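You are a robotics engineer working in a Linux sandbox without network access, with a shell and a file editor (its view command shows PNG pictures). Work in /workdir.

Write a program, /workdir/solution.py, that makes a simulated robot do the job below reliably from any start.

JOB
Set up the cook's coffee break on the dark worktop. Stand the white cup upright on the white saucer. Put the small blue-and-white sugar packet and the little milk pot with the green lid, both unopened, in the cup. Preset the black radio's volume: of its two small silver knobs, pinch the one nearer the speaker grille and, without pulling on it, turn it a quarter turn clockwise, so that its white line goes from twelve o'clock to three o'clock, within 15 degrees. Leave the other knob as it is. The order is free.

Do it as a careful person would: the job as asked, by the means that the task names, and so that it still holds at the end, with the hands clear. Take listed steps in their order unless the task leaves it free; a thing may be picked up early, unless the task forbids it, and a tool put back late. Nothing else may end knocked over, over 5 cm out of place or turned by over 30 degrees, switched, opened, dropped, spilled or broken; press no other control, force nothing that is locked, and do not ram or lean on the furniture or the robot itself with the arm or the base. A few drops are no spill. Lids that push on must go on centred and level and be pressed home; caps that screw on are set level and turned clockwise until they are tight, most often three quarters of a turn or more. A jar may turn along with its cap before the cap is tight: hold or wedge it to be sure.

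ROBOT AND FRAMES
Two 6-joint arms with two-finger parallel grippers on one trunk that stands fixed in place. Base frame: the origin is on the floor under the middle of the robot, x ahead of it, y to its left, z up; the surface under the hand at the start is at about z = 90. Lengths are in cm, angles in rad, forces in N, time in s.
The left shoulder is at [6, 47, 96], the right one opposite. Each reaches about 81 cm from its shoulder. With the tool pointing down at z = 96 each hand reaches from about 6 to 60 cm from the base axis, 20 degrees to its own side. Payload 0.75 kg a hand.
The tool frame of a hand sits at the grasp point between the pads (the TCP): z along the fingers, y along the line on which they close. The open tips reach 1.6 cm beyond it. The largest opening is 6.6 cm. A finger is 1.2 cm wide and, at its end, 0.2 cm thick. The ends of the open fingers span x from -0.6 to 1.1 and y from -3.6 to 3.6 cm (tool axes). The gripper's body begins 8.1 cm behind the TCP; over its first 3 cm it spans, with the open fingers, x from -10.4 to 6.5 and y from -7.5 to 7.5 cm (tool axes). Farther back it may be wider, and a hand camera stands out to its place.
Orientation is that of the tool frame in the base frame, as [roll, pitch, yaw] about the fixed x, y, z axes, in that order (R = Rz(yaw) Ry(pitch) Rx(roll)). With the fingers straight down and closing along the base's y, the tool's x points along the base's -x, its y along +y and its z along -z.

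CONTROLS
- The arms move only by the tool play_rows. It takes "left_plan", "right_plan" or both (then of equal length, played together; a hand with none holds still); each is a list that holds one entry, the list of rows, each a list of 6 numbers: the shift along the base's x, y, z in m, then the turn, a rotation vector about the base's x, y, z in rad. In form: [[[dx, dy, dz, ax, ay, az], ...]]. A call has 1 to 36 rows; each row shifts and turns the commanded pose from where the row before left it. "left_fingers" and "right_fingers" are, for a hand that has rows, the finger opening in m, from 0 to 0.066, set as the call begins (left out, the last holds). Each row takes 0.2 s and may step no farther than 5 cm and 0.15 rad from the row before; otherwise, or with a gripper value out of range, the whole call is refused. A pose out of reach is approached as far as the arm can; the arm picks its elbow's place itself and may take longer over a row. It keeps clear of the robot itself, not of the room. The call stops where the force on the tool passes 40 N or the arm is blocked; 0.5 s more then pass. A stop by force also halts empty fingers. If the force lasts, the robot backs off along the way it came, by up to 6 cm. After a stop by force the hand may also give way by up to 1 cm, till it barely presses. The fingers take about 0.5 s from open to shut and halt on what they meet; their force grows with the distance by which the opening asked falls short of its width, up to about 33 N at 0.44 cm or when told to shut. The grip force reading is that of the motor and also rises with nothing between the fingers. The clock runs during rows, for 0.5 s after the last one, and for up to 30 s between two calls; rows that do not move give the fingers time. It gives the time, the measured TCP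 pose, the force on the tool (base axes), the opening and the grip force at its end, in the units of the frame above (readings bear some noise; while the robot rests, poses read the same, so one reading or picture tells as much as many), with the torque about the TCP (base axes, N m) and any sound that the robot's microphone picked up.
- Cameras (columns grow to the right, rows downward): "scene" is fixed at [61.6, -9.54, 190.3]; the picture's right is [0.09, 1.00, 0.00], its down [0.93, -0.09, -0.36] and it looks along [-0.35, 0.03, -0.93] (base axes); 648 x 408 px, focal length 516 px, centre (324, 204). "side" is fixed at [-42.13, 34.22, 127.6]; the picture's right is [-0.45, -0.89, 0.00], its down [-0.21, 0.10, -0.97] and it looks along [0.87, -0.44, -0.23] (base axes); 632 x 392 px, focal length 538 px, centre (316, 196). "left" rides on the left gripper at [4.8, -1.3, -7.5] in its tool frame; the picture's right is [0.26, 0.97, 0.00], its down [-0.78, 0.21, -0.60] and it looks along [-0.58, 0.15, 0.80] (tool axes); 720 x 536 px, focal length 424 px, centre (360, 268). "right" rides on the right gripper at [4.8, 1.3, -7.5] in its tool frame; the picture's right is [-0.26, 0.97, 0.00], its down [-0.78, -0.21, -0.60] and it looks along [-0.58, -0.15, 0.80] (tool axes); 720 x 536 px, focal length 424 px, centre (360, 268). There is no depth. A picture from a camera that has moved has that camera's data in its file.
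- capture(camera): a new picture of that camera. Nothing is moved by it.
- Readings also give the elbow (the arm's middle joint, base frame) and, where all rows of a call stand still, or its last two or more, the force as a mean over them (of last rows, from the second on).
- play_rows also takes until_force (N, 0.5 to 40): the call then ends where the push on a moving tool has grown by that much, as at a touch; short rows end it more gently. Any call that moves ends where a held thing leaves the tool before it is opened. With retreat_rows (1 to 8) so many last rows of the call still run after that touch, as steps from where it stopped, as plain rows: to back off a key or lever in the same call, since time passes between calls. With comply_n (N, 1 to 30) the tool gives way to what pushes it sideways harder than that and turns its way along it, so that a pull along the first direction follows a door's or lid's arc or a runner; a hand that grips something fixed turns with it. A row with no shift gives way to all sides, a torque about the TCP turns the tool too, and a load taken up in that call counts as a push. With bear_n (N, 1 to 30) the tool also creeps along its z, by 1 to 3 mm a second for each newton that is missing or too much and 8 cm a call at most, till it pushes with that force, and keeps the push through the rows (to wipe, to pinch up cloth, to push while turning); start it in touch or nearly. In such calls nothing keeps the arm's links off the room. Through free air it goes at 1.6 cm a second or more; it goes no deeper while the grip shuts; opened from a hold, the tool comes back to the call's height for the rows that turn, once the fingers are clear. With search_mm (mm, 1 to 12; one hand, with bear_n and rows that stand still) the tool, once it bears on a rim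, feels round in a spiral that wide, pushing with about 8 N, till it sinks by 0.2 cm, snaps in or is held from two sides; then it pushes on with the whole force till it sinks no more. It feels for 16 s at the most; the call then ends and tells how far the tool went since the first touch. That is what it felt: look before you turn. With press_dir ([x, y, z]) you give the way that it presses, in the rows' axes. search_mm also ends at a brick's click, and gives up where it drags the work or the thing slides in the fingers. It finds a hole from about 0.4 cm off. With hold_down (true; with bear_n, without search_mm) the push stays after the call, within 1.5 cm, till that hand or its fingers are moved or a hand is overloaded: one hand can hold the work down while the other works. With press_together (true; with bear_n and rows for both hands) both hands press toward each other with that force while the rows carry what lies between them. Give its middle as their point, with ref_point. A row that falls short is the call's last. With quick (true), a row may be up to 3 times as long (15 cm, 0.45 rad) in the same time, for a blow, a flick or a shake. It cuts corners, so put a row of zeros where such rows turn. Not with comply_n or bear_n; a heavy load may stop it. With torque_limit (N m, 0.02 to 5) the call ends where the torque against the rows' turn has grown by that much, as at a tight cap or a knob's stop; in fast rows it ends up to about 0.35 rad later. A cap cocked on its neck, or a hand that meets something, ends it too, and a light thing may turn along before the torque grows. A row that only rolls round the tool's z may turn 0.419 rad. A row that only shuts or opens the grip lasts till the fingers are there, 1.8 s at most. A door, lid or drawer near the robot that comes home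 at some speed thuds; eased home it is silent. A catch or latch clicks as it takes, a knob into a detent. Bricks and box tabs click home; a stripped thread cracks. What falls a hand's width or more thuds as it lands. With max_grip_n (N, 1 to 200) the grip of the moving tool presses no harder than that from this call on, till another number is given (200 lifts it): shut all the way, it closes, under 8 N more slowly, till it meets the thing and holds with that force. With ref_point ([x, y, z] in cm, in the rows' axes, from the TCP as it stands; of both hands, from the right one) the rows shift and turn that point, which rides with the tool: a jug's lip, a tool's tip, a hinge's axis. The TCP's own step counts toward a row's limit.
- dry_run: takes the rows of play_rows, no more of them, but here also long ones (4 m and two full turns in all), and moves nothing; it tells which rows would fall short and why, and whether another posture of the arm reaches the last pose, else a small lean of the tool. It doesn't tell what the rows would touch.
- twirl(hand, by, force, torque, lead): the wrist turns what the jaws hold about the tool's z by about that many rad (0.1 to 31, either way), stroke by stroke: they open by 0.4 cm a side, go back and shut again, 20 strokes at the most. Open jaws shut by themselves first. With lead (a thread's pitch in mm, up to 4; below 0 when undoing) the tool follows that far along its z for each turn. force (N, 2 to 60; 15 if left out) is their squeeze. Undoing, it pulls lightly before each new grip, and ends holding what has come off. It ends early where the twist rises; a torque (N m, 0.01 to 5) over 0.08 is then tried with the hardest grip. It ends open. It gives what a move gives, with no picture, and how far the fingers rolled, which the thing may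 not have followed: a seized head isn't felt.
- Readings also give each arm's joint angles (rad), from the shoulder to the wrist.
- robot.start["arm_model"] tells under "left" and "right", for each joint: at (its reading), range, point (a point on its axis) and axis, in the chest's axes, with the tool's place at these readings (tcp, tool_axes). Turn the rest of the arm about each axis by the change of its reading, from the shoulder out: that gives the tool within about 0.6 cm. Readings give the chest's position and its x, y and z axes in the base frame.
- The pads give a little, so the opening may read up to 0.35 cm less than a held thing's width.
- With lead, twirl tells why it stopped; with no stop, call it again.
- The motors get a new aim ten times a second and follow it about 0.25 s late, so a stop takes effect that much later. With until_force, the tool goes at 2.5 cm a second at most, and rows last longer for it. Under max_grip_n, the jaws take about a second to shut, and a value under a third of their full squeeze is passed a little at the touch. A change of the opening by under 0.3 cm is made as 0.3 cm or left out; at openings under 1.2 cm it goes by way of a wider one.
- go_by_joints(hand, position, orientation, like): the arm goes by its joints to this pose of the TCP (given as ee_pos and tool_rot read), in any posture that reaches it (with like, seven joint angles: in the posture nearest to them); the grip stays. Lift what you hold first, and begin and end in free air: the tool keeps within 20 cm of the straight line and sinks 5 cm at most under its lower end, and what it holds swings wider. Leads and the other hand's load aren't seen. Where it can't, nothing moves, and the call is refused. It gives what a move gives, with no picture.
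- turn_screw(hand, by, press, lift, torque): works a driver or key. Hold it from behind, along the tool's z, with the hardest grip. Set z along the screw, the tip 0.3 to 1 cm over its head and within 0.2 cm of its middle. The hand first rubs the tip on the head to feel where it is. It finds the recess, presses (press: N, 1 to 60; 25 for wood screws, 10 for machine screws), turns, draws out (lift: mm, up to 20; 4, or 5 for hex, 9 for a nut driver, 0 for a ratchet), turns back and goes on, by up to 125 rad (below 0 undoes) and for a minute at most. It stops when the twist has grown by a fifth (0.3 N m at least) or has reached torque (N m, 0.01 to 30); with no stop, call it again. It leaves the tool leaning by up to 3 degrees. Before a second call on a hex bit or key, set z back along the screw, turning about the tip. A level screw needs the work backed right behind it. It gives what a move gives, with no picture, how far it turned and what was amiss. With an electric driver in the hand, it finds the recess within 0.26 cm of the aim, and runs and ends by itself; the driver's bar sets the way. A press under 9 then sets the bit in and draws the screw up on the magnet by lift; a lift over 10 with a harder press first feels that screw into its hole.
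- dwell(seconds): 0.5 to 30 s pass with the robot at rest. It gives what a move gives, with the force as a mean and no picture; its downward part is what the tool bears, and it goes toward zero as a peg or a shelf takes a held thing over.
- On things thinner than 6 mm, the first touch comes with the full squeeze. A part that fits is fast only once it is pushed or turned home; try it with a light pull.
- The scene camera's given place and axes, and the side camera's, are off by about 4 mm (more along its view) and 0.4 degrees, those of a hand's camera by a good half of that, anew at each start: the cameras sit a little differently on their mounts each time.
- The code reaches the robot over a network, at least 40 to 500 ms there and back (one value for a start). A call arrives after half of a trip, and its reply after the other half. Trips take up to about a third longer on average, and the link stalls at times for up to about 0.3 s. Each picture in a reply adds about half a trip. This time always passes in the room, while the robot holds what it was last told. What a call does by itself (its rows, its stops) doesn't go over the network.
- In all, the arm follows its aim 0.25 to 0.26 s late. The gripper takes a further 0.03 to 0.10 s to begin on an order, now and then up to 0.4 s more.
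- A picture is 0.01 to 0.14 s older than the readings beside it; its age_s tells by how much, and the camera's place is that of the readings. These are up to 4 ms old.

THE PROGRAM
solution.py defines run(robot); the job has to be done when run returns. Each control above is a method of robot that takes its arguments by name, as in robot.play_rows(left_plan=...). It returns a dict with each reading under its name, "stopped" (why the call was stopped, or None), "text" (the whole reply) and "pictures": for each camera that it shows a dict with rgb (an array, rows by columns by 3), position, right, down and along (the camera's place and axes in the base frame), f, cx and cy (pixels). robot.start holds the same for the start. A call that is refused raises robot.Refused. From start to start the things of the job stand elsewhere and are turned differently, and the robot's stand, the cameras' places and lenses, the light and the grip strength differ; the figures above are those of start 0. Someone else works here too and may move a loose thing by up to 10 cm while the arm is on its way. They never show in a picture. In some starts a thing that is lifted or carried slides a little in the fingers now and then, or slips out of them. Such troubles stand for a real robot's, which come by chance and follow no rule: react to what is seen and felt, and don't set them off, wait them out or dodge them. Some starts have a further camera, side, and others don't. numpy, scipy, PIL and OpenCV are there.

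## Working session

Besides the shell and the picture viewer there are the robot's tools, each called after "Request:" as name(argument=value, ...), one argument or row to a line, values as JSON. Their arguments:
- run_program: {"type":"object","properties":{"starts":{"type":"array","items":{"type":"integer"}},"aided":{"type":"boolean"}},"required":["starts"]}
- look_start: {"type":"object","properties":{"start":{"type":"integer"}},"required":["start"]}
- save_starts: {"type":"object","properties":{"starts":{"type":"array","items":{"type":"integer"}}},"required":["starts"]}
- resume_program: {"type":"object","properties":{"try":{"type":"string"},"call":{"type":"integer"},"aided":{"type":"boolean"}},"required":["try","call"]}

Start 0 reads:
clock: 0.0
left_ee_pos: [27.78, 22.03, 115.36]
left_tool_rot: [3.133, -0.007, 3.14]
left_contact_force: [0.4, -0.4, 0.2]
left_wrist_torque: [0.05, 0.02, -0.01]
left_grip_width: 6.6
left_gripper_force: 0.0
left_joint angles: [0.853, -0.038, 0.0, 1.3, 0.0, 1.892, 0.852]
left_elbow: [9.09, 43.41, 126.2]
right_ee_pos: [30.01, -47.01, 115.82]
right_tool_rot: [-3.14, -0.007, -3.14]
right_contact_force: [0.1, -0.9, 0.1]
right_wrist_torque: [-0.03, 0.01, 0.0]
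right_grip_width: 6.6
right_gripper_force: 0.0
right_joint angles: [0.0, -0.335, 0.0, 1.585, -0.002, 1.902, -0.003]
right_elbow: [1.7, -47.0, 126.32]
chest position: [-0.01, -0.01, 95.99]
chest axes: [[1.0, 0.0, 0.0], [0.0, 1.0, 0.0], [0.0, 0.0, 1.0]]
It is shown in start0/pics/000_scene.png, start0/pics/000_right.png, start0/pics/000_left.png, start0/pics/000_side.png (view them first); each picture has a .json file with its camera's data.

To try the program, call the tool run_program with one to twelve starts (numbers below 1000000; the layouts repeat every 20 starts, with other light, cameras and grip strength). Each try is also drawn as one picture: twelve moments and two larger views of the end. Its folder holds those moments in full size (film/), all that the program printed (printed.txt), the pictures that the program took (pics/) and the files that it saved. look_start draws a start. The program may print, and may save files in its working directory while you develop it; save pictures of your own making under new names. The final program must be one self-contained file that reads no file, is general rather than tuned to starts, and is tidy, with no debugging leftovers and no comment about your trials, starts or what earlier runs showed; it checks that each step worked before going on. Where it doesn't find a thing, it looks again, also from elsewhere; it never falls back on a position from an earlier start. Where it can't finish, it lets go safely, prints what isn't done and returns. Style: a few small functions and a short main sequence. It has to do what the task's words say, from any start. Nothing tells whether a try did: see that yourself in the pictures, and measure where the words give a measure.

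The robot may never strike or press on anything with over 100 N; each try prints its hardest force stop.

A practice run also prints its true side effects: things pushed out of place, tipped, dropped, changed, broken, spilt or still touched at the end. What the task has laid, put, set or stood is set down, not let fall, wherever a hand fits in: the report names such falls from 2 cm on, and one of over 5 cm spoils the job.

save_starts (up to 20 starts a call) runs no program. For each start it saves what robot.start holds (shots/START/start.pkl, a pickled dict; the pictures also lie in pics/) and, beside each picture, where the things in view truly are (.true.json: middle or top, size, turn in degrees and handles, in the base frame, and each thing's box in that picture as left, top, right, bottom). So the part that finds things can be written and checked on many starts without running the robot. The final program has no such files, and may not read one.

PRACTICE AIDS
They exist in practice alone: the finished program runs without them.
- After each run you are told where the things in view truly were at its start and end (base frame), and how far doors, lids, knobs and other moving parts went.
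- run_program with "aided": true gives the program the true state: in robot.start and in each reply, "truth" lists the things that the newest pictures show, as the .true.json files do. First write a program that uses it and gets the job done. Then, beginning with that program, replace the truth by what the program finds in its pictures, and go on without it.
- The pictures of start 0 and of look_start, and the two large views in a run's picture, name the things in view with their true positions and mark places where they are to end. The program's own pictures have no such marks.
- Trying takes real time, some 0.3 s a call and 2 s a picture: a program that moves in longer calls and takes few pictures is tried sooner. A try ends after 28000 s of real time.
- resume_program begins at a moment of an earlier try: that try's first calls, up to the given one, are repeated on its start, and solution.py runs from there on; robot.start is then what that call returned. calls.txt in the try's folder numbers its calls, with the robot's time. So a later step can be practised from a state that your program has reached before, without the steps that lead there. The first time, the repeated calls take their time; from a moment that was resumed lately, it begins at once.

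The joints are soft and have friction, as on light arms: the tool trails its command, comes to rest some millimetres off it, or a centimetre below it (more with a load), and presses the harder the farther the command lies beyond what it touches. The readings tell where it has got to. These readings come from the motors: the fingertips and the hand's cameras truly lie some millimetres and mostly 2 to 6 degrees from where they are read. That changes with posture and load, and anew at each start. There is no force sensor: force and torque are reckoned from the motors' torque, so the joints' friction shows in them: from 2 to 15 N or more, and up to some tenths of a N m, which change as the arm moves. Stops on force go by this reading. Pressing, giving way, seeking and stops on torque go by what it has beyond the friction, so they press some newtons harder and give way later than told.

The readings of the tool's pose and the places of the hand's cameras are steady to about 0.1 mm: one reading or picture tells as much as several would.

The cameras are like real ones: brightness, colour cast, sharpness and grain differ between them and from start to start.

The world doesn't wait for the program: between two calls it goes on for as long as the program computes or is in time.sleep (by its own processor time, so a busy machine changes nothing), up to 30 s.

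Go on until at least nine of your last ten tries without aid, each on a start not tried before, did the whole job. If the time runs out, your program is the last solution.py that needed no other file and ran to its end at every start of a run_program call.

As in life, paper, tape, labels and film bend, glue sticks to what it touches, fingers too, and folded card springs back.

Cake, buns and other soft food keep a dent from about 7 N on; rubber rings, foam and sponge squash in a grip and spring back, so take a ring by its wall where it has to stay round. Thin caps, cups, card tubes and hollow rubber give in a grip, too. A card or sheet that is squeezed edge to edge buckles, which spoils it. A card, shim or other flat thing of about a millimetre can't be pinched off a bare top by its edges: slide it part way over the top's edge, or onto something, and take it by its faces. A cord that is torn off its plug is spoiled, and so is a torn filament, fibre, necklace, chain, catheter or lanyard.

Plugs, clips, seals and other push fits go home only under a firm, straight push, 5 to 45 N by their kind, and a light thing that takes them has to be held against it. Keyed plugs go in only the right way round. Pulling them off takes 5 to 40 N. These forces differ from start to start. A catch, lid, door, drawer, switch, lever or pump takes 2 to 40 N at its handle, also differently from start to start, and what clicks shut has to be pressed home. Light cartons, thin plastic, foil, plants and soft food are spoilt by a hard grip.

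```bash
cd /workdir; ls -laR . | head -50; for f in start0/pics/*.json; do echo $f; cat $f; echo; done; nproc; free -g; python3 -c "import cv2, scipy, numpy; print(cv2.__version__, scipy.__version__, numpy.__version__)"; python3 --version; pip list 2>/dev/null
```

```text
.:
total 16
drwxr-xr-x  4 agent agent 4096 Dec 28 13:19 .
drwxr-xr-x 22 root  root  4096 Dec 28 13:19 ..
drwxr-xr-x  2 agent agent 4096 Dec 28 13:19 pics
drwxr-xr-x  3 agent agent 4096 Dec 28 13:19 start0

./pics:
total 8
drwxr-xr-x 2 agent agent 4096 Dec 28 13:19 .
drwxr-xr-x 4 agent agent 4096 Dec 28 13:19 ..

./start0:
total 12
drwxr-xr-x 3 agent agent 4096 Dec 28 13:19 .
drwxr-xr-x 4 agent agent 4096 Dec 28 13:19 ..
drwxr-xr-x 2 agent agent 4096 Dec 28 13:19 pics

./start0/pics:
total 1688
drwxr-xr-x 2 agent agent   4096 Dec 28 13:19 .
drwxr-xr-x 3 agent agent   4096 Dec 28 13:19 ..
-rw-r--r-- 1 agent agent    193 Jan  1  1970 000_left.json
-rw-r--r-- 1 agent agent 455945 Jan  1  1970 000_left.png
-rw-r--r-- 1 agent agent    196 Jan  1  1970 000_right.json
-rw-r--r-- 1 agent agent 518954 Jan  1  1970 000_right.png
-rw-r--r-- 1 agent agent    192 Jan  1  1970 000_scene.json
-rw-r--r-- 1 agent agent 357321 Jan  1  1970 000_scene.png
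-rw-r--r-- 1 agent agent    197 Jan  1  1970 000_side.json
-rw-r--r-- 1 agent agent 360859 Jan  1  1970 000_side.png
start0/pics/000_left.json
{"position": [23.14, 20.71, 122.95], "right": [-0.2543, 0.967, 0.0107], "down": [0.7791, 0.1982, 0.5947], "along": [0.573, 0.1596, -0.8038], "f": 423.7, "cx": 360.0, "cy": 268.0, "age_s": 0.02}
start0/pics/000_right.json
{"position": [25.31, -45.73, 123.3], "right": [0.2541, 0.9671, -0.0019], "down": [0.7798, -0.2036, 0.592], "along": [0.5722, -0.1519, -0.806], "f": 423.7, "cx": 360.0, "cy": 268.0, "age_s": 0.038}
start0/pics/000_scene.json
{"position": [61.6, -9.54, 190.3], "right": [0.0921, 0.9958, 0.0], "down": [0.9306, -0.086, -0.3559], "along": [-0.3544, 0.0328, -0.9345], "f": 516.5, "cx": 324.0, "cy": 204.0, "age_s": 0.029}
start0/pics/000_side.json
{"position": [-42.13, 34.22, 127.6], "right": [-0.4471, -0.8945, 0.0], "down": [-0.2056, 0.1028, -0.9732], "along": [0.8706, -0.4351, -0.2299], "f": 538.5, "cx": 316.0, "cy": 196.0, "age_s": 0.036}
2
               total        used        free      shared  buff/cache   available
Mem:               3           0           3           0           0           3
Swap:              0           0           0
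4.12.0 1.16.1 2.3.5
Python 3.13.15
```

View /workdir/start0/pics/000_scene.png

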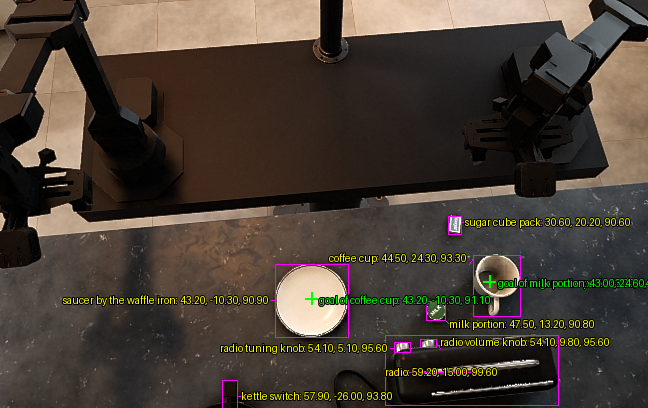

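View /workdir/start0/pics/000_right.png

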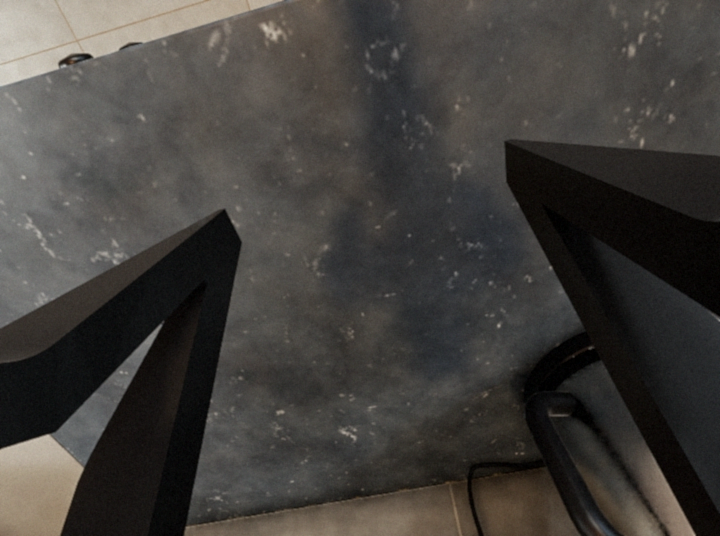

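View /workdir/start0/pics/000_left.png

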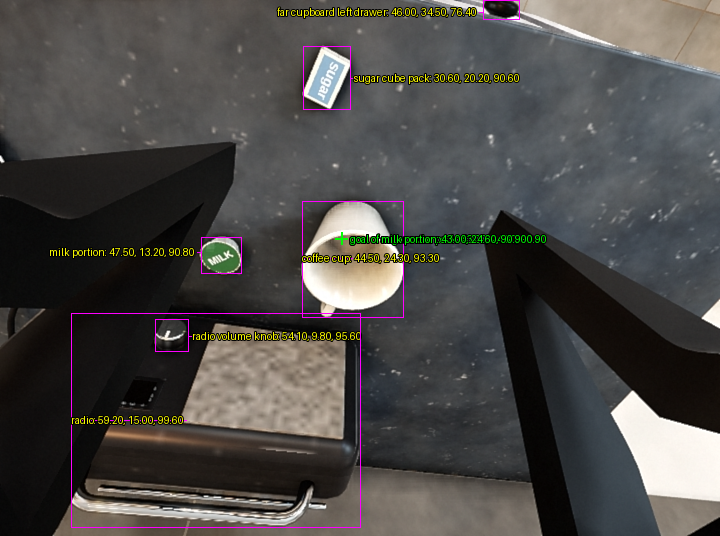

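View /workdir/start0/pics/000_side.png

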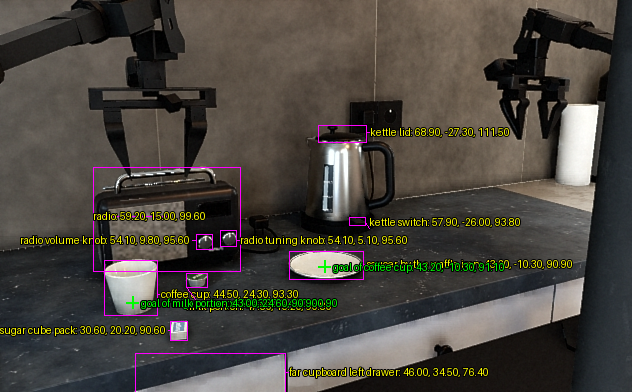

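Request:
save_starts(
  starts=[0,1,2,3,4,5,6,7,8,9,10,11,12,13,14,15,16,17,18,19],
)

```text
shots/0: start.pkl, pics/000_scene.true.json, pics/000_right.true.json, pics/000_left.true.json, pics/000_side.true.json
shots/1: start.pkl, pics/000_scene.true.json, pics/000_right.true.json, pics/000_left.true.json, pics/000_side.true.json
shots/2: start.pkl, pics/000_scene.true.json, pics/000_right.true.json, pics/000_left.true.json, pics/000_side.true.json
shots/3: start.pkl, pics/000_scene.true.json, pics/000_right.true.json, pics/000_left.true.json, pics/000_side.true.json
shots/4: start.pkl, pics/000_scene.true.json, pics/000_right.true.json, pics/000_left.true.json, pics/000_side.true.json
shots/5: start.pkl, pics/000_scene.true.json, pics/000_right.true.json, pics/000_left.true.json, pics/000_side.true.json
shots/6: start.pkl, pics/000_scene.true.json, pics/000_right.true.json, pics/000_left.true.json, pics/000_side.true.json
shots/7: start.pkl, pics/000_scene.true.json, pics/000_right.true.json, pics/000_left.true.json, pics/000_side.true.json
shots/8: start.pkl, pics/000_scene.true.json, pics/000_right.true.json, pics/000_left.true.json, pics/000_side.true.json
shots/9: start.pkl, pics/000_scene.true.json, pics/000_right.true.json, pics/000_left.true.json, pics/000_side.true.json
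shots/10: start.pkl, pics/000_scene.true.json, pics/000_right.true.json, pics/000_left.true.json, pics/000_side.true.json
shots/11: start.pkl, pics/000_scene.true.json, pics/000_right.true.json, pics/000_left.true.json, pics/000_side.true.json
shots/12: start.pkl, pics/000_scene.true.json, pics/000_right.true.json, pics/000_left.true.json, pics/000_side.true.json
shots/13: start.pkl, pics/000_scene.true.json, pics/000_right.true.json, pics/000_left.true.json, pics/000_side.true.json
shots/14: start.pkl, pics/000_scene.true.json, pics/000_right.true.json, pics/000_left.true.json, pics/000_side.true.json
shots/15: start.pkl, pics/000_scene.true.json, pics/000_right.true.json, pics/000_left.true.json, pics/000_side.true.json
shots/16: start.pkl, pics/000_scene.true.json, pics/000_right.true.json, pics/000_left.true.json, pics/000_side.true.json
shots/17: start.pkl, pics/000_scene.true.json, pics/000_right.true.json, pics/000_left.true.json, pics/000_side.true.json
shots/18: start.pkl, pics/000_scene.true.json, pics/000_right.true.json, pics/000_left.true.json, pics/000_side.true.json
shots/19: start.pkl, pics/000_scene.true.json, pics/000_right.true.json, pics/000_left.true.json, pics/000_side.true.json
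```

```bash
cd /workdir; ls shots/0 shots/0/pics; cat shots/0/pics/000_scene.true.json; echo; cat shots/0/pics/000_left.true.json; echo; python3 -c "
import pickle
d=pickle.load(open('shots/0/start.pkl','rb'))
for k,v in d.items():
    if k=='pictures':
        for c,p in v.items(): print(c,{a:(b.shape if hasattr(b,'shape') and a=='rgb' else b) for a,b in p.items()})
    else: print(k,repr(v))
"
```

```text
shots/0:
pics
start.pkl

shots/0/pics:
000_left.json
000_left.png
000_left.true.json
000_right.json
000_right.png
000_right.true.json
000_scene.json
000_scene.png
000_scene.true.json
000_side.json
000_side.png
000_side.true.json
{"time_s": 0.0, "things": [{"name": "coffee cup", "centre": [44.5, 24.3, 93.3], "size": [11.1, 8.0, 6.7], "yaw": -11.0, "tilt": 0, "foot_top_z": [90.0, 96.7], "box": [473, 255, 520, 316]}, {"name": "saucer by the waffle iron", "centre": [43.2, -10.3, 90.9], "size": [14.0, 14.0, 1.8], "yaw": 46.0, "tilt": 0, "foot_top_z": [90.0, 91.8], "box": [275, 264, 348, 337]}, {"name": "sugar cube pack", "centre": [30.6, 20.2, 90.6], "size": [3.4, 2.2, 1.2], "yaw": -15.0, "tilt": 0, "foot_top_z": [90.0, 91.2], "box": [448, 216, 461, 234]}, {"name": "milk portion", "centre": [47.5, 13.2, 90.8], "size": [3.6, 3.6, 1.6], "yaw": 127.0, "tilt": 0, "foot_top_z": [90.0, 91.6], "box": [426, 301, 445, 320]}, {"name": "radio volume knob", "centre": [54.1, 9.8, 95.6], "handles": [[53.9, 9.8, 95.6]], "moves": "turns", "axis": [1.0, 0.0, 0.0], "pivot": [54.9, 9.8, 95.6], "now": 0.0, "shut_open": [0.0, 270.0], "box": [420, 339, 436, 347]}, {"name": "radio", "centre": [59.2, 15.0, 99.6], "size": [26.0, 8.6, 19.2], "yaw": -90.0, "tilt": 0, "foot_top_z": [90.0, 109.2], "handles": [[59.2, 15.0, 108.4]], "box": [385, 335, 558, 405]}, {"name": "radio tuning knob", "centre":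 [54.1, 5.1, 95.6], "handles": [[53.9, 5.1, 95.6]], "moves": "turns", "axis": [1.0, 0.0, 0.0], "pivot": [54.9, 5.1, 95.6], "now": 0.0, "shut_open": [0.0, 270.0], "box": [394, 342, 410, 352]}, {"name": "kettle switch", "centre": [57.9, -26.0, 93.8], "handles": [[57.4, -26.0, 94.2]], "moves": "turns", "axis": [-0.09, -1.0, 0.0], "pivot": [61.8, -26.4, 93.8], "now": 0.0, "shut_open": [0.0, 14.0], "box": [222, 380, 237, 408]}, {"name": "kettle lid", "centre": [68.9, -27.3, 111.5], "handles": [[69.8, -26.0, 113.8]], "moves": "turns", "axis": [0.82, -0.57, 0.0], "pivot": [65.5, -32.1, 111.5], "now": -0.0, "shut_open": [0.0, 82.0]}, {"name": "far cupboard left drawer", "centre": [46.0, 34.5, 76.4], "handles": [[24.3, 34.5, 78.6]], "moves": "slides", "axis": [-1.0, 0.0, 0.0], "now": 0.0, "shut_open": [0.0, 39.0]}]}
{"time_s": 0.0, "things": [{"name": "coffee cup", "centre": [44.5, 24.3, 93.3], "size": [11.1, 8.0, 6.7], "yaw": -11.0, "tilt": 0, "foot_top_z": [90.0, 96.7], "box": [302, 201, 403, 317]}, {"name": "saucer by the waffle iron", "centre": [43.2, -10.3, 90.9], "size": [14.0, 14.0, 1.8], "yaw": 46.0, "tilt": 0, "foot_top_z": [90.0, 91.8]}, {"name": "sugar cube pack", "centre": [30.6, 20.2, 90.6], "size": [3.4, 2.2, 1.2], "yaw": -15.0, "tilt": 0, "foot_top_z": [90.0, 91.2], "box": [303, 46, 350, 109]}, {"name": "milk portion", "centre": [47.5, 13.2, 90.8], "size": [3.6, 3.6, 1.6], "yaw": 127.0, "tilt": 0, "foot_top_z": [90.0, 91.6], "box": [201, 237, 241, 273]}, {"name": "radio volume knob", "centre": [54.1, 9.8, 95.6], "handles": [[53.9, 9.8, 95.6]], "moves": "turns", "axis": [1.0, 0.0, 0.0], "pivot": [54.9, 9.8, 95.6], "now": 0.0, "shut_open": [0.0, 270.0], "box": [155, 319, 188, 351]}, {"name": "radio", "centre": [59.2, 15.0, 99.6], "size": [26.0, 8.6, 19.2], "yaw": -90.0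, "tilt": 0, "foot_top_z": [90.0, 109.2], "handles": [[59.2, 15.0, 108.4]], "box": [71, 313, 360, 527]}, {"name": "radio tuning knob", "centre": [54.1, 5.1, 95.6], "handles": [[53.9, 5.1, 95.6]], "moves": "turns", "axis": [1.0, 0.0, 0.0], "pivot": [54.9, 5.1, 95.6], "now": 0.0, "shut_open": [0.0, 270.0]}, {"name": "kettle switch", "centre": [57.9, -26.0, 93.8], "handles": [[57.4, -26.0, 94.2]], "moves": "turns", "axis": [-0.09, -1.0, 0.0], "pivot": [61.8, -26.4, 93.8], "now": 0.0, "shut_open": [0.0, 14.0]}, {"name": "kettle lid", "centre": [68.9, -27.3, 111.5], "handles": [[69.8, -26.0, 113.8]], "moves": "turns", "axis": [0.82, -0.57, 0.0], "pivot": [65.5, -32.1, 111.5], "now": -0.0, "shut_open": [0.0, 82.0]}, {"name": "far cupboard left drawer", "centre": [46.0, 34.5, 76.4], "handles": [[24.3, 34.5, 78.6]], "moves": "slides", "axis": [-1.0, 0.0, 0.0], "now": 0.0, "shut_open": [0.0, 39.0], "box": [483, 0, 519, 19]}]}
stopped None
text 'clock: 0.0\nleft_ee_pos: [27.78, 22.03, 115.36]\nleft_tool_rot: [3.133, -0.007, 3.14]\nleft_contact_force: [0.4, -0.4, 0.2]\nleft_wrist_torque: [0.05, 0.02, -0.01]\nleft_grip_width: 6.6\nleft_gripper_force: 0.0\nleft_joint angles: [0.853, -0.038, 0.0, 1.3, 0.0, 1.892, 0.852]\nleft_elbow: [9.09, 43.41, 126.2]\nright_ee_pos: [30.01, -47.01, 115.82]\nright_tool_rot: [-3.14, -0.007, -3.14]\nright_contact_force: [0.1, -0.9, 0.1]\nright_wrist_torque: [-0.03, 0.01, 0.0]\nright_grip_width: 6.6\nright_gripper_force: 0.0\nright_joint angles: [0.0, -0.335, 0.0, 1.585, -0.002, 1.902, -0.003]\nright_elbow: [1.7, -47.0, 126.32]\nchest position: [-0.01, -0.01, 95.99]\nchest axes: [[1.0, 0.0, 0.0], [0.0, 1.0, 0.0], [0.0, 0.0, 1.0]]'
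clock 0.0
left_ee_pos [27.78, 22.03, 115.36]
left_tool_rot [3.133, -0.007, 3.14]
left_contact_force [0.4, -0.4, 0.2]
left_wrist_torque [0.05, 0.02, -0.01]
left_grip_width 6.6
left_gripper_force 0.0
left_joint angles [0.853, -0.038, 0.0, 1.3, 0.0, 1.892, 0.852]
left_elbow [9.09, 43.41, 126.2]
right_ee_pos [30.01, -47.01, 115.82]
right_tool_rot [-3.14, -0.007, -3.14]
right_contact_force [0.1, -0.9, 0.1]
right_wrist_torque [-0.03, 0.01, 0.0]
right_grip_width 6.6
right_gripper_force 0.0
right_joint angles [0.0, -0.335, 0.0, 1.585, -0.002, 1.902, -0.003]
right_elbow [1.7, -47.0, 126.32]
chest position [-0.01, -0.01, 95.99]
chest axes [[1.0, 0.0, 0.0], [0.0, 1.0, 0.0], [0.0, 0.0, 1.0]]
scene {'position': array([ 61.6 ,  -9.54, 190.3 ]), 'right': array([0.0921, 0.9958, 0.    ]), 'down': array([ 0.9306, -0.086 , -0.3559]), 'along': array([-0.3544,  0.0328, -0.9345]), 'f': 516.5, 'cx': 324.0, 'cy': 204.0, 'age_s': 0.029, 'rgb': (408, 648, 3)}
right {'position': array([ 25.31, -45.73, 123.3 ]), 'right': array([ 0.2541,  0.9671, -0.0019]), 'down': array([ 0.7798, -0.2036,  0.592 ]), 'along': array([ 0.5722, -0.1519, -0.806 ]), 'f': 423.7, 'cx': 360.0, 'cy': 268.0, 'age_s': 0.038, 'rgb': (536, 720, 3)}
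left {'position': array([ 23.14,  20.71, 122.95]), 'right': array([-0.2543,  0.967 ,  0.0107]), 'down': array([0.7791, 0.1982, 0.5947]), 'along': array([ 0.573 ,  0.1596, -0.8038]), 'f': 423.7, 'cx': 360.0, 'cy': 268.0, 'age_s': 0.02, 'rgb': (536, 720, 3)}
side {'position': array([-42.13,  34.22, 127.6 ]), 'right': array([-0.4471, -0.8945,  0.    ]), 'down': array([-0.2056,  0.1028, -0.9732]), 'along': array([ 0.8706, -0.4351, -0.2299]), 'f': 538.5, 'cx': 316.0, 'cy': 196.0, 'age_s': 0.036, 'rgb': (392, 632, 3)}
arm_model {'left': {'at': [0.85399, -0.03857, 0.0, 1.29992, 0.0, 1.89159, 0.8519], 'range': [[-3.05433, 3.05433], [-1.81514, 1.22173], [0.0, 0.0], [0.03491, 3.10669], [-3.05433, 3.05433], [-1.8326, 2.19911], [-3.05433, 3.05433]], 'point': [[6.0, 47.0, -4.8], [6.0, 47.0, 0.0], [6.0, 47.0, 0.0], [9.15, 43.39, 30.21], [21.66, 29.03, 36.3], [27.92, 21.85, 39.35], [27.84, 21.94, 28.87]], 'axis': [[0.0, 0.0, -1.0], [0.7539, 0.657, 0.0], [0.0, 0.0, 0.0], [0.7539, 0.657, 0.0], [-0.6258, 0.718, -0.3047], [0.7539, 0.657, 0.0001], [0.0073, -0.0085, 0.9999]], 'slides': [False, False, False, False, False, False, False], 'tcp': [27.78, 22.02, 19.37], 'tool_axes': [[-1.0, 0.0012, 0.0066], [0.0012, 1.0, 0.0085], [-0.0065, 0.0085, -0.9999]]}, 'right': {'at': [0.00035, -0.33563, 0.0, 1.58389, -0.00157, 1.90171, -0.00314], 'range': [[-3.05433, 3.05433], [-1.81514, 1.22173], [0.0, 0.0], [0.03491, 3.10669], [-3.05433, 3.05433], [-1.8326, 2.19911], [-3.05433, 3.05433]], 'point': [[6.0, -47.0, -4.81], [6.0, -47.0, 0.0], [6.0, -47.0, 0.0], [1.74, -47.0, 30.29], [20.71, -46.99, 36.63], [30.19, -46.99, 39.8], [30.11, -47.01, 29.32]], 'axis': [[0.0, 0.0, 1.0], [-0.0004, 1.0, 0.0], [0.0, 0.0, 0.0], [-0.0004, 1.0, 0.0], [0.9484, 0.0003, 0.317], [0.0001, 1.0, -0.0015], [-0.0084, -0.0015, -1.0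]], 'slides': [False, False, False, False, False, False, False], 'tcp': [30.03, -47.02, 19.82], 'tool_axes': [[-1.0, -0.0022, 0.0076], [-0.0022, 1.0, -0.0014], [-0.0076, -0.0015, -1.0]]}}
```

```bash
cd /workdir; mkdir -p dev; cat > dev/summ.py <<'E'
import pickle, json, glob, numpy as np, sys
from PIL import Image
starts=[int(a) for a in sys.argv[1:]] or range(20)
for s in starts:
    d=pickle.load(open(f'shots/{s}/start.pkl','rb'))
    th={}
    for f in glob.glob(f'shots/{s}/pics/*.true.json'):
        for t in json.load(open(f))['things']: th[t['name']]=t
    print('---',s,list(d['pictures']),'L',d['left_ee_pos'],'R',d['right_ee_pos'],'scene',d['pictures']['scene']['position'],d['pictures']['scene']['f'], 'chest', d['chest position'])
    for n,t in th.items():
        print('   ',n,t['centre'],t.get('size',''),t.get('yaw',''),t.get('axis',''), t.get('pivot',''), t.get('now',''))
E
python3 dev/summ.py
```

```text
--- 0 ['scene', 'right', 'left', 'side'] L [27.78, 22.03, 115.36] R [30.01, -47.01, 115.82] scene [ 61.6   -9.54 190.3 ] 516.5 chest [-0.01, -0.01, 95.99]
    coffee cup [44.5, 24.3, 93.3] [11.1, 8.0, 6.7] -11.0   
    saucer by the waffle iron [43.2, -10.3, 90.9] [14.0, 14.0, 1.8] 46.0   
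    sugar cube pack [30.6, 20.2, 90.6] [3.4, 2.2, 1.2] -15.0   
    milk portion [47.5, 13.2, 90.8] [3.6, 3.6, 1.6] 127.0   
    radio volume knob [54.1, 9.8, 95.6]   [1.0, 0.0, 0.0] [54.9, 9.8, 95.6] 0.0
    radio [59.2, 15.0, 99.6] [26.0, 8.6, 19.2] -90.0   
    radio tuning knob [54.1, 5.1, 95.6]   [1.0, 0.0, 0.0] [54.9, 5.1, 95.6] 0.0
    kettle switch [57.9, -26.0, 93.8]   [-0.09, -1.0, 0.0] [61.8, -26.4, 93.8] 0.0
    kettle lid [68.9, -27.3, 111.5]   [0.82, -0.57, 0.0] [65.5, -32.1, 111.5] -0.0
    far cupboard left drawer [46.0, 34.5, 76.4]   [-1.0, 0.0, 0.0]  0.0
--- 1 ['scene', 'right', 'left', 'side'] L [26.91, 10.91, 115.27] R [25.94, -12.94, 115.3] scene [ 50.43 -26.54 183.83] 405.6 chest [-0.0, -0.02, 96.0]
    coffee cup [32.8, 8.2, 93.3] [11.1, 8.0, 6.7] -26.0   
    saucer by the waffle iron [42.2, -19.5, 90.9] [14.0, 14.0, 1.8] 173.0   
    sugar cube pack [39.1, -4.7, 90.6] [3.4, 2.2, 1.2] -137.0   
    milk portion [46.3, 7.5, 90.8] [3.6, 3.6, 1.6] 24.0   
    radio volume knob [54.1, -5.2, 95.6]   [1.0, 0.0, 0.0] [54.9, -5.2, 95.6] 0.0
    radio tuning knob [54.1, -9.9, 95.6]   [1.0, 0.0, 0.0] [54.9, -9.9, 95.6] 0.0
    radio [59.2, 0.0, 99.6] [26.0, 8.6, 19.2] -90.0   
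    radio cord [61.3, -17.4, 91.3]     
    far cupboard left drawer [46.0, 19.5, 76.4]   [-1.0, 0.0, 0.0]  0.0
--- 2 ['scene', 'right', 'left', 'side'] L [30.03, 46.97, 115.79] R [35.36, -39.05, 115.49] scene [ 22.49  11.74 206.34] 560.5 chest [0.01, 0.01, 96.01]
    coffee cup [31.2, -5.6, 93.3] [11.1, 8.0, 6.7] 61.0   
    saucer by the waffle iron [35.9, -39.3, 90.9] [14.0, 14.0, 1.8] 9.0   
    sugar cube pack [33.8, -16.7, 90.6] [3.4, 2.2, 1.2] -126.0   
    milk portion [45.0, -10.2, 90.8] [3.6, 3.6, 1.6] 156.0   
    radio volume knob [54.1, -20.2, 95.6]   [1.0, 0.0, 0.0] [54.9, -20.2, 95.6] 0.0
    radio tuning knob [54.1, -24.9, 95.6]   [1.0, 0.0, 0.0] [54.9, -24.9, 95.6] 0.0
    kettle switch [57.9, -56.0, 93.8]   [-0.09, -1.0, 0.0] [61.8, -56.4, 93.8] 0.0
    radio cord [61.3, -32.4, 91.3]     
    radio [59.2, -15.0, 99.6] [26.0, 8.6, 19.2] -90.0   
    kettle lid [68.9, -57.4, 111.5]   [0.82, -0.57, 0.0] [65.5, -62.1, 111.5] -0.0
    radio plug [70.0, -37.0, 92.1] [3.6, 4.0, 4.3] -89.0   
    kettle [67.2, -59.6, 101.4] [21.9, 15.6, 19.6] -125.0   
    far cupboard right drawer [46.0, -54.1, 76.4]   [-1.0, 0.0, 0.0]  0.0
--- 3 ['scene', 'right', 'left', 'side'] L [31.01, 28.16, 115.48] R [30.06, -46.97, 115.81] scene [  5.89  -2.36 192.92] 540.5 chest [-0.01, 0.01, 96.0]
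    coffee cup [44.1, 24.1, 93.3] [11.1, 8.0, 6.7] 147.0   
    saucer by the waffle iron [34.6, -6.3, 90.9] [14.0, 14.0, 1.8] -170.0   
    sugar cube pack [30.8, 11.8, 90.6] [3.4, 2.2, 1.2] -132.0   
    milk portion [40.8, 13.9, 90.8] [3.6, 3.6, 1.6] 86.0   
    radio volume knob [54.1, 9.8, 95.6]   [1.0, 0.0, 0.0] [54.9, 9.8, 95.6] 0.0
    radio [59.2, 15.0, 99.6] [26.0, 8.6, 19.2] -90.0   
    radio tuning knob [54.1, 5.1, 95.6]   [1.0, 0.0, 0.0] [54.9, 5.1, 95.6] 0.0
    kettle switch [57.9, -26.0, 93.8]   [-0.09, -1.0, 0.0] [61.8, -26.4, 93.8] 0.0
    far cupboard left drawer [46.0, 34.5, 76.4]   [-1.0, 0.0, 0.0]  0.0
    kettle lid [68.9, -27.3, 111.5]   [0.82, -0.57, 0.0] [65.5, -32.1, 111.5] -0.0
--- 4 ['scene', 'right', 'left', 'side'] L [28.58, 30.66, 119.0] R [30.07, -46.97, 115.83] scene [  8.38 -15.36 193.21] 545.5 chest [-0.0, 0.0, 96.0]
    coffee cup [43.6, 29.5, 93.3] [11.1, 8.0, 6.7] 53.0   
    saucer by the waffle iron [40.4, -5.9, 90.9] [14.0, 14.0, 1.8] -72.0   
    sugar cube pack [44.8, 17.1, 90.6] [3.4, 2.2, 1.2] 83.0   
    milk portion [55.8, 19.5, 90.8] [3.6, 3.6, 1.6] 102.0   
    radio volume knob [59.1, 14.8, 95.6]   [1.0, 0.0, 0.0] [59.9, 14.8, 95.6] 0.0
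    radio [64.2, 20.0, 99.6] [26.0, 8.6, 19.2] -90.0   
    radio tuning knob [59.1, 10.1, 95.6]   [1.0, 0.0, 0.0] [59.9, 10.1, 95.6] 0.0
--- 5 ['scene', 'right', 'left', 'side'] L [28.17, 7.14, 115.25] R [29.73, -19.32, 115.42] scene [ 55.76 -29.72 184.55] 494.0 chest [0.0, 0.01, 96.02]
    coffee cup [45.4, 3.5, 93.3] [11.1, 8.0, 6.7] -158.0   
    saucer by the waffle iron [43.2, -26.6, 90.9] [14.0, 14.0, 1.8] -147.0   
    sugar cube pack [44.0, -6.6, 90.6] [3.4, 2.2, 1.2] -66.0   
    milk portion [32.6, -0.3, 90.8] [3.6, 3.6, 1.6] -81.0   
    radio volume knob [54.1, -10.2, 95.6]   [1.0, 0.0, 0.0] [54.9, -10.2, 95.6] 0.0
    radio tuning knob [54.1, -14.9, 95.6]   [1.0, 0.0, 0.0] [54.9, -14.9, 95.6] 0.0
    radio [59.2, -5.0, 99.6] [26.0, 8.6, 19.2] -90.0   
    radio cord [61.3, -22.4, 91.3]     
    kettle switch [57.9, -46.0, 93.8]   [-0.09, -1.0, 0.0] [61.8, -46.4, 93.8] 0.0
--- 6 ['scene', 'right', 'left', 'side'] L [33.5, 33.77, 115.44] R [30.04, -47.01, 115.9] scene [ 12.57  19.41 191.42] 560.5 chest [-0.01, 0.01, 96.01]
    coffee cup [39.0, 28.9, 93.3] [11.1, 8.0, 6.7] 154.0   
    saucer by the waffle iron [36.0, -6.9, 90.9] [14.0, 14.0, 1.8] -81.0   
    sugar cube pack [37.9, 18.6, 90.6] [3.4, 2.2, 1.2] 174.0   
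    milk portion [52.0, 19.5, 90.8] [3.6, 3.6, 1.6] 72.0   
    radio volume knob [59.1, 14.8, 95.6]   [1.0, 0.0, 0.0] [59.9, 14.8, 95.6] 0.0
    radio [64.2, 20.0, 99.6] [26.0, 8.6, 19.2] -90.0   
    radio tuning knob [59.1, 10.1, 95.6]   [1.0, 0.0, 0.0] [59.9, 10.1, 95.6] 0.0
    far cupboard left drawer [51.0, 39.5, 76.4]   [-1.0, 0.0, 0.0]  0.0
--- 7 ['scene', 'right', 'left', 'side'] L [30.07, 47.0, 115.81] R [30.05, -18.72, 115.37] scene [ 28.63  26.8  201.55] 560.5 chest [-0.01, 0.01, 96.01]
    coffee cup [35.5, 6.1, 93.3] [11.1, 8.0, 6.7] 91.0   
    saucer by the waffle iron [40.4, -24.3, 90.9] [14.0, 14.0, 1.8] 40.0   
    sugar cube pack [32.1, -6.3, 90.6] [3.4, 2.2, 1.2] 74.0   
    milk portion [49.5, 3.6, 90.8] [3.6, 3.6, 1.6] 153.0   
    radio volume knob [54.1, -10.2, 95.6]   [1.0, 0.0, 0.0] [54.9, -10.2, 95.6] 0.0
    radio tuning knob [54.1, -14.9, 95.6]   [1.0, 0.0, 0.0] [54.9, -14.9, 95.6] 0.0
    radio [59.2, -5.0, 99.6] [26.0, 8.6, 19.2] -90.0   
    radio cord [61.3, -22.4, 91.3]     
    kettle switch [57.9, -46.0, 93.8]   [-0.09, -1.0, 0.0] [61.8, -46.4, 93.8] 0.0
--- 8 ['scene', 'right', 'left', 'side'] L [30.03, 46.97, 115.84] R [27.1, -22.85, 115.43] scene [ 57.74  15.02 202.92] 560.5 chest [-0.01, -0.02, 96.02]
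    coffee cup [37.9, -1.4, 93.3] [11.1, 8.0, 6.7] 171.0   
    saucer by the waffle iron [39.0, -35.5, 90.9] [14.0, 14.0, 1.8] 56.0   
    sugar cube pack [46.0, -12.1, 90.6] [3.4, 2.2, 1.2] 179.0   
    milk portion [40.6, -14.6, 90.8] [3.6, 3.6, 1.6] 109.0   
    radio volume knob [54.1, -15.2, 95.6]   [1.0, 0.0, 0.0] [54.9, -15.2, 95.6] 0.0
    radio tuning knob [54.1, -19.9, 95.6]   [1.0, 0.0, 0.0] [54.9, -19.9, 95.6] 0.0
    radio [59.2, -10.0, 99.6] [26.0, 8.6, 19.2] -90.0   
    radio cord [61.3, -27.4, 91.3]     
--- 9 ['scene', 'right', 'left', 'side'] L [30.06, 47.02, 115.82] R [31.9, -31.68, 115.47] scene [ 42.36  34.41 198.61] 560.5 chest [0.0, 0.02, 96.0]
    coffee cup [50.0, -1.9, 93.3] [11.1, 8.0, 6.7] 179.0   
    saucer by the waffle iron [38.4, -35.5, 90.9] [14.0, 14.0, 1.8] -175.0   
    sugar cube pack [49.2, -14.8, 90.6] [3.4, 2.2, 1.2] 23.0   
    milk portion [38.0, -14.2, 90.8] [3.6, 3.6, 1.6] 104.0   
    radio volume knob [59.1, -15.2, 95.6]   [1.0, 0.0, 0.0] [59.9, -15.2, 95.6] 0.0
    radio tuning knob [59.1, -19.9, 95.6]   [1.0, 0.0, 0.0] [59.9, -19.9, 95.6] 0.0
    radio cord [66.3, -27.4, 91.3]     
    kettle switch [62.9, -51.0, 93.8]   [-0.09, -1.0, 0.0] [66.8, -51.4, 93.8] 0.0
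    radio [64.2, -10.0, 99.6] [26.0, 8.6, 19.2] -90.0   
--- 10 ['scene', 'right', 'left', 'side'] L [33.19, 34.6, 115.43] R [30.08, -46.96, 115.85] scene [ 34.7  -11.74 196.11] 560.5 chest [0.02, 0.01, 96.01]
    coffee cup [30.2, 23.7, 93.3] [11.1, 8.0, 6.7] -175.0   
    saucer by the waffle iron [34.2, -6.7, 90.9] [14.0, 14.0, 1.8] -58.0   
    sugar cube pack [31.2, 10.5, 90.6] [3.4, 2.2, 1.2] -145.0   
    milk portion [47.1, 24.2, 90.8] [3.6, 3.6, 1.6] 71.0   
    radio volume knob [54.1, 9.8, 95.6]   [1.0, 0.0, 0.0] [54.9, 9.8, 95.6] 0.0
    radio [59.2, 15.0, 99.6] [26.0, 8.6, 19.2] -90.0   
    kettle switch [57.9, -26.0, 93.8]   [-0.09, -1.0, 0.0] [61.8, -26.4, 93.8] 0.0
    radio tuning knob [54.1, 5.1, 95.6]   [1.0, 0.0, 0.0] [54.9, 5.1, 95.6] 0.0
    kettle lid [68.9, -27.3, 111.5]   [0.82, -0.57, 0.0] [65.5, -32.1, 111.5] -0.0
--- 11 ['scene', 'right', 'left', 'side'] L [30.06, 46.99, 115.79] R [30.62, -17.9, 115.36] scene [ 49.22  -1.27 202.17] 560.5 chest [0.01, 0.01, 95.99]
    coffee cup [40.1, 1.5, 93.3] [11.1, 8.0, 6.7] 63.0   
    saucer by the waffle iron [34.0, -30.2, 90.9] [14.0, 14.0, 1.8] 46.0   
    sugar cube pack [40.5, -9.3, 90.6] [3.4, 2.2, 1.2] -138.0   
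    milk portion [50.1, -8.0, 90.8] [3.6, 3.6, 1.6] 32.0   
    radio volume knob [54.1, -10.2, 95.6]   [1.0, 0.0, 0.0] [54.9, -10.2, 95.6] 0.0
    radio tuning knob [54.1, -14.9, 95.6]   [1.0, 0.0, 0.0] [54.9, -14.9, 95.6] 0.0
    radio [59.2, -5.0, 99.6] [26.0, 8.6, 19.2] -90.0   
    radio cord [61.3, -22.4, 91.3]     
    kettle switch [57.9, -46.0, 93.8]   [-0.09, -1.0, 0.0] [61.8, -46.4, 93.8] 0.0
--- 12 ['scene', 'right', 'left', 'side'] L [30.04, 47.03, 115.82] R [29.84, -19.1, 115.34] scene [ 24.75   5.13 201.79] 560.5 chest [0.02, -0.02, 96.0]
    coffee cup [43.9, 4.4, 93.3] [11.1, 8.0, 6.7] 11.0   
    saucer by the waffle iron [39.1, -22.4, 90.9] [14.0, 14.0, 1.8] -58.0   
    sugar cube pack [33.0, -6.7, 90.6] [3.4, 2.2, 1.2] 31.0   
    milk portion [42.0, -6.1, 90.8] [3.6, 3.6, 1.6] -80.0   
    radio volume knob [54.1, -10.2, 95.6]   [1.0, 0.0, 0.0] [54.9, -10.2, 95.6] 0.0
    radio tuning knob [54.1, -14.9, 95.6]   [1.0, 0.0, 0.0] [54.9, -14.9, 95.6] 0.0
    radio [59.2, -5.0, 99.6] [26.0, 8.6, 19.2] -90.0   
    radio cord [61.3, -22.4, 91.3]     
    kettle switch [57.9, -46.0, 93.8]   [-0.09, -1.0, 0.0] [61.8, -46.4, 93.8] 0.0
--- 13 ['scene', 'right', 'left', 'side'] L [30.26, 28.93, 115.43] R [30.07, -47.03, 115.86] scene [ 61.27   2.09 189.71] 549.9 chest [-0.01, 0.01, 96.01]
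    coffee cup [41.0, 25.7, 93.3] [11.1, 8.0, 6.7] -6.0   
    saucer by the waffle iron [35.8, -14.1, 90.9] [14.0, 14.0, 1.8] 119.0   
    sugar cube pack [30.7, 12.7, 90.6] [3.4, 2.2, 1.2] 23.0   
    milk portion [39.8, 10.9, 90.8] [3.6, 3.6, 1.6] -129.0   
    radio volume knob [54.1, 9.8, 95.6]   [1.0, 0.0, 0.0] [54.9, 9.8, 95.6] 0.0
    radio [59.2, 15.0, 99.6] [26.0, 8.6, 19.2] -90.0   
    radio tuning knob [54.1, 5.1, 95.6]   [1.0, 0.0, 0.0] [54.9, 5.1, 95.6] 0.0
    kettle switch [57.9, -26.0, 93.8]   [-0.09, -1.0, 0.0] [61.8, -26.4, 93.8] 0.0
    far cupboard left drawer [46.0, 34.5, 76.4]   [-1.0, 0.0, 0.0]  0.0
    kettle lid [68.9, -27.3, 111.5]   [0.82, -0.57, 0.0] [65.5, -32.1, 111.5] -0.0
    kettle [67.2, -29.6, 101.4] [21.9, 15.6, 19.6] -125.0   
--- 14 ['scene', 'right', 'left', 'side'] L [26.82, 11.07, 115.3] R [27.97, -7.78, 115.33] scene [ 42.45   5.84 190.02] 560.5 chest [-0.0, 0.02, 96.02]
    coffee cup [40.3, 12.8, 93.3] [11.1, 8.0, 6.7] -3.0   
    saucer by the waffle iron [41.9, -21.2, 90.9] [14.0, 14.0, 1.8] 139.0   
    sugar cube pack [32.8, 3.9, 90.6] [3.4, 2.2, 1.2] -127.0   
    milk portion [49.9, 9.2, 90.8] [3.6, 3.6, 1.6] 98.0   
    radio volume knob [54.1, -0.2, 95.6]   [1.0, 0.0, 0.0] [54.9, -0.2, 95.6] 0.0
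    radio tuning knob [54.1, -4.9, 95.6]   [1.0, 0.0, 0.0] [54.9, -4.9, 95.6] 0.0
    radio [59.2, 5.0, 99.6] [26.0, 8.6, 19.2] -90.0   
    radio cord [61.3, -12.4, 91.3]     
--- 15 ['scene', 'right', 'left', 'side'] L [30.05, 46.95, 115.81] R [28.42, -21.28, 115.43] scene [ 31.56  12.52 203.38] 560.5 chest [-0.01, 0.02, 96.0]
    coffee cup [38.7, 5.1, 93.3] [11.1, 8.0, 6.7] 131.0   
    saucer by the waffle iron [39.8, -25.6, 90.9] [14.0, 14.0, 1.8] 58.0   
    sugar cube pack [33.1, -6.2, 90.6] [3.4, 2.2, 1.2] 34.0   
    milk portion [46.1, -8.8, 90.8] [3.6, 3.6, 1.6] -142.0   
    radio volume knob [54.1, -10.2, 95.6]   [1.0, 0.0, 0.0] [54.9, -10.2, 95.6] 0.0
    radio tuning knob [54.1, -14.9, 95.6]   [1.0, 0.0, 0.0] [54.9, -14.9, 95.6] 0.0
    radio [59.2, -5.0, 99.6] [26.0, 8.6, 19.2] -90.0   
    radio cord [61.3, -22.4, 91.3]     
    kettle switch [57.9, -46.0, 93.8]   [-0.09, -1.0, 0.0] [61.8, -46.4, 93.8] 0.0
--- 16 ['scene', 'right', 'left', 'side'] L [30.03, 47.03, 115.77] R [28.86, -20.6, 115.36] scene [ 45.11   5.42 204.17] 560.5 chest [0.0, 0.02, 96.0]
    coffee cup [41.3, 1.2, 93.3] [11.1, 8.0, 6.7] 57.0   
    saucer by the waffle iron [38.2, -33.2, 90.9] [14.0, 14.0, 1.8] 81.0   
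    sugar cube pack [30.8, -9.0, 90.6] [3.4, 2.2, 1.2] -16.0   
    milk portion [40.3, -13.3, 90.8] [3.6, 3.6, 1.6] -163.0   
    radio volume knob [54.1, -15.2, 95.6]   [1.0, 0.0, 0.0] [54.9, -15.2, 95.6] 0.0
    radio tuning knob [54.1, -19.9, 95.6]   [1.0, 0.0, 0.0] [54.9, -19.9, 95.6] 0.0
    radio [59.2, -10.0, 99.6] [26.0, 8.6, 19.2] -90.0   
    radio cord [61.3, -27.4, 91.3]     
--- 17 ['scene', 'right', 'left', 'side'] L [30.06, 47.0, 115.84] R [29.45, -19.78, 115.38] scene [ 24.7   24.26 201.61] 560.5 chest [-0.01, -0.0, 96.01]
    coffee cup [34.8, 3.9, 93.3] [11.1, 8.0, 6.7] 64.0   
    saucer by the waffle iron [36.7, -33.2, 90.9] [14.0, 14.0, 1.8] 97.0   
    sugar cube pack [35.8, -9.3, 90.6] [3.4, 2.2, 1.2] -74.0   
    milk portion [46.6, -8.5, 90.8] [3.6, 3.6, 1.6] -99.0   
    radio volume knob [54.1, -10.2, 95.6]   [1.0, 0.0, 0.0] [54.9, -10.2, 95.6] 0.0
    radio tuning knob [54.1, -14.9, 95.6]   [1.0, 0.0, 0.0] [54.9, -14.9, 95.6] 0.0
    radio [59.2, -5.0, 99.6] [26.0, 8.6, 19.2] -90.0   
    radio cord [61.3, -22.4, 91.3]     
--- 18 ['scene', 'right', 'left', 'side'] L [30.08, 46.99, 118.25] R [30.39, -28.82, 118.53] scene [ 33.38   9.35 204.74] 560.5 chest [-0.01, -0.01, 96.0]
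    coffee cup [37.3, -3.7, 93.3] [11.1, 8.0, 6.7] 150.0   
    saucer by the waffle iron [39.7, -35.2, 90.9] [14.0, 14.0, 1.8] 172.0   
    sugar cube pack [37.4, -17.8, 90.6] [3.4, 2.2, 1.2] 163.0   
    milk portion [47.2, -17.3, 90.8] [3.6, 3.6, 1.6] -28.0   
    radio volume knob [59.1, -20.2, 95.6]   [1.0, 0.0, 0.0] [59.9, -20.2, 95.6] 0.0
    radio tuning knob [59.1, -24.9, 95.6]   [1.0, 0.0, 0.0] [59.9, -24.9, 95.6] 0.0
    radio [64.2, -15.0, 99.6] [26.0, 8.6, 19.2] -90.0   
--- 19 ['scene', 'right', 'left', 'side'] L [29.99, 47.01, 117.25] R [25.29, -14.29, 117.68] scene [ 60.56  23.95 195.7 ] 560.5 chest [-0.0, -0.0, 96.0]
    coffee cup [44.8, 5.2, 93.3] [11.1, 8.0, 6.7] 7.0   
    saucer by the waffle iron [32.5, -27.8, 90.9] [14.0, 14.0, 1.8] 47.0   
    sugar cube pack [36.0, -9.4, 90.6] [3.4, 2.2, 1.2] -103.0   
    milk portion [47.8, -6.5, 90.8] [3.6, 3.6, 1.6] 98.0   
    radio volume knob [54.1, -10.2, 95.6]   [1.0, 0.0, 0.0] [54.9, -10.2, 95.6] 0.0
    radio tuning knob [54.1, -14.9, 95.6]   [1.0, 0.0, 0.0] [54.9, -14.9, 95.6] 0.0
    radio [59.2, -5.0, 99.6] [26.0, 8.6, 19.2] -90.0   
```

```bash
cd /workdir; cat > dev/mont.py <<'E'
import pickle, numpy as np, sys, cv2
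def mont(ims, cols, name, scale=1.0):
    h=max(i.shape[0] for i in ims); w=max(i.shape[1] for i in ims)
    rows=(len(ims)+cols-1)//cols
    out=np.zeros((rows*h,cols*w,3),np.uint8)
    for k,i in enumerate(ims):
        r,c=divmod(k,cols); out[r*h:r*h+i.shape[0],c*w:c*w+i.shape[1]]=i
    if scale!=1: out=cv2.resize(out,None,fx=scale,fy=scale,interpolation=cv2.INTER_AREA if scale<1 else cv2.INTER_CUBIC)
    cv2.imwrite(name,out[:,:,::-1])
if __name__=='__main__':
    cam=sys.argv[1]; a,b=int(sys.argv[2]),int(sys.argv[3])
    ims=[]
    for s in range(a,b):
        d=pickle.load(open(f'shots/{s}/start.pkl','rb'))
        if cam in d['pictures']:
            im=d['pictures'][cam]['rgb'].copy(); cv2.putText(im,str(s),(5,25),0,0.9,(255,255,0),2); ims.append(im)
    mont(ims,3,f'dev/m_{cam}_{a}.png')
E
python3 dev/mont.py scene 0 9; python3 dev/mont.py scene 9 20; python3 dev/mont.py side 0 20
```

```text
(no output)
```

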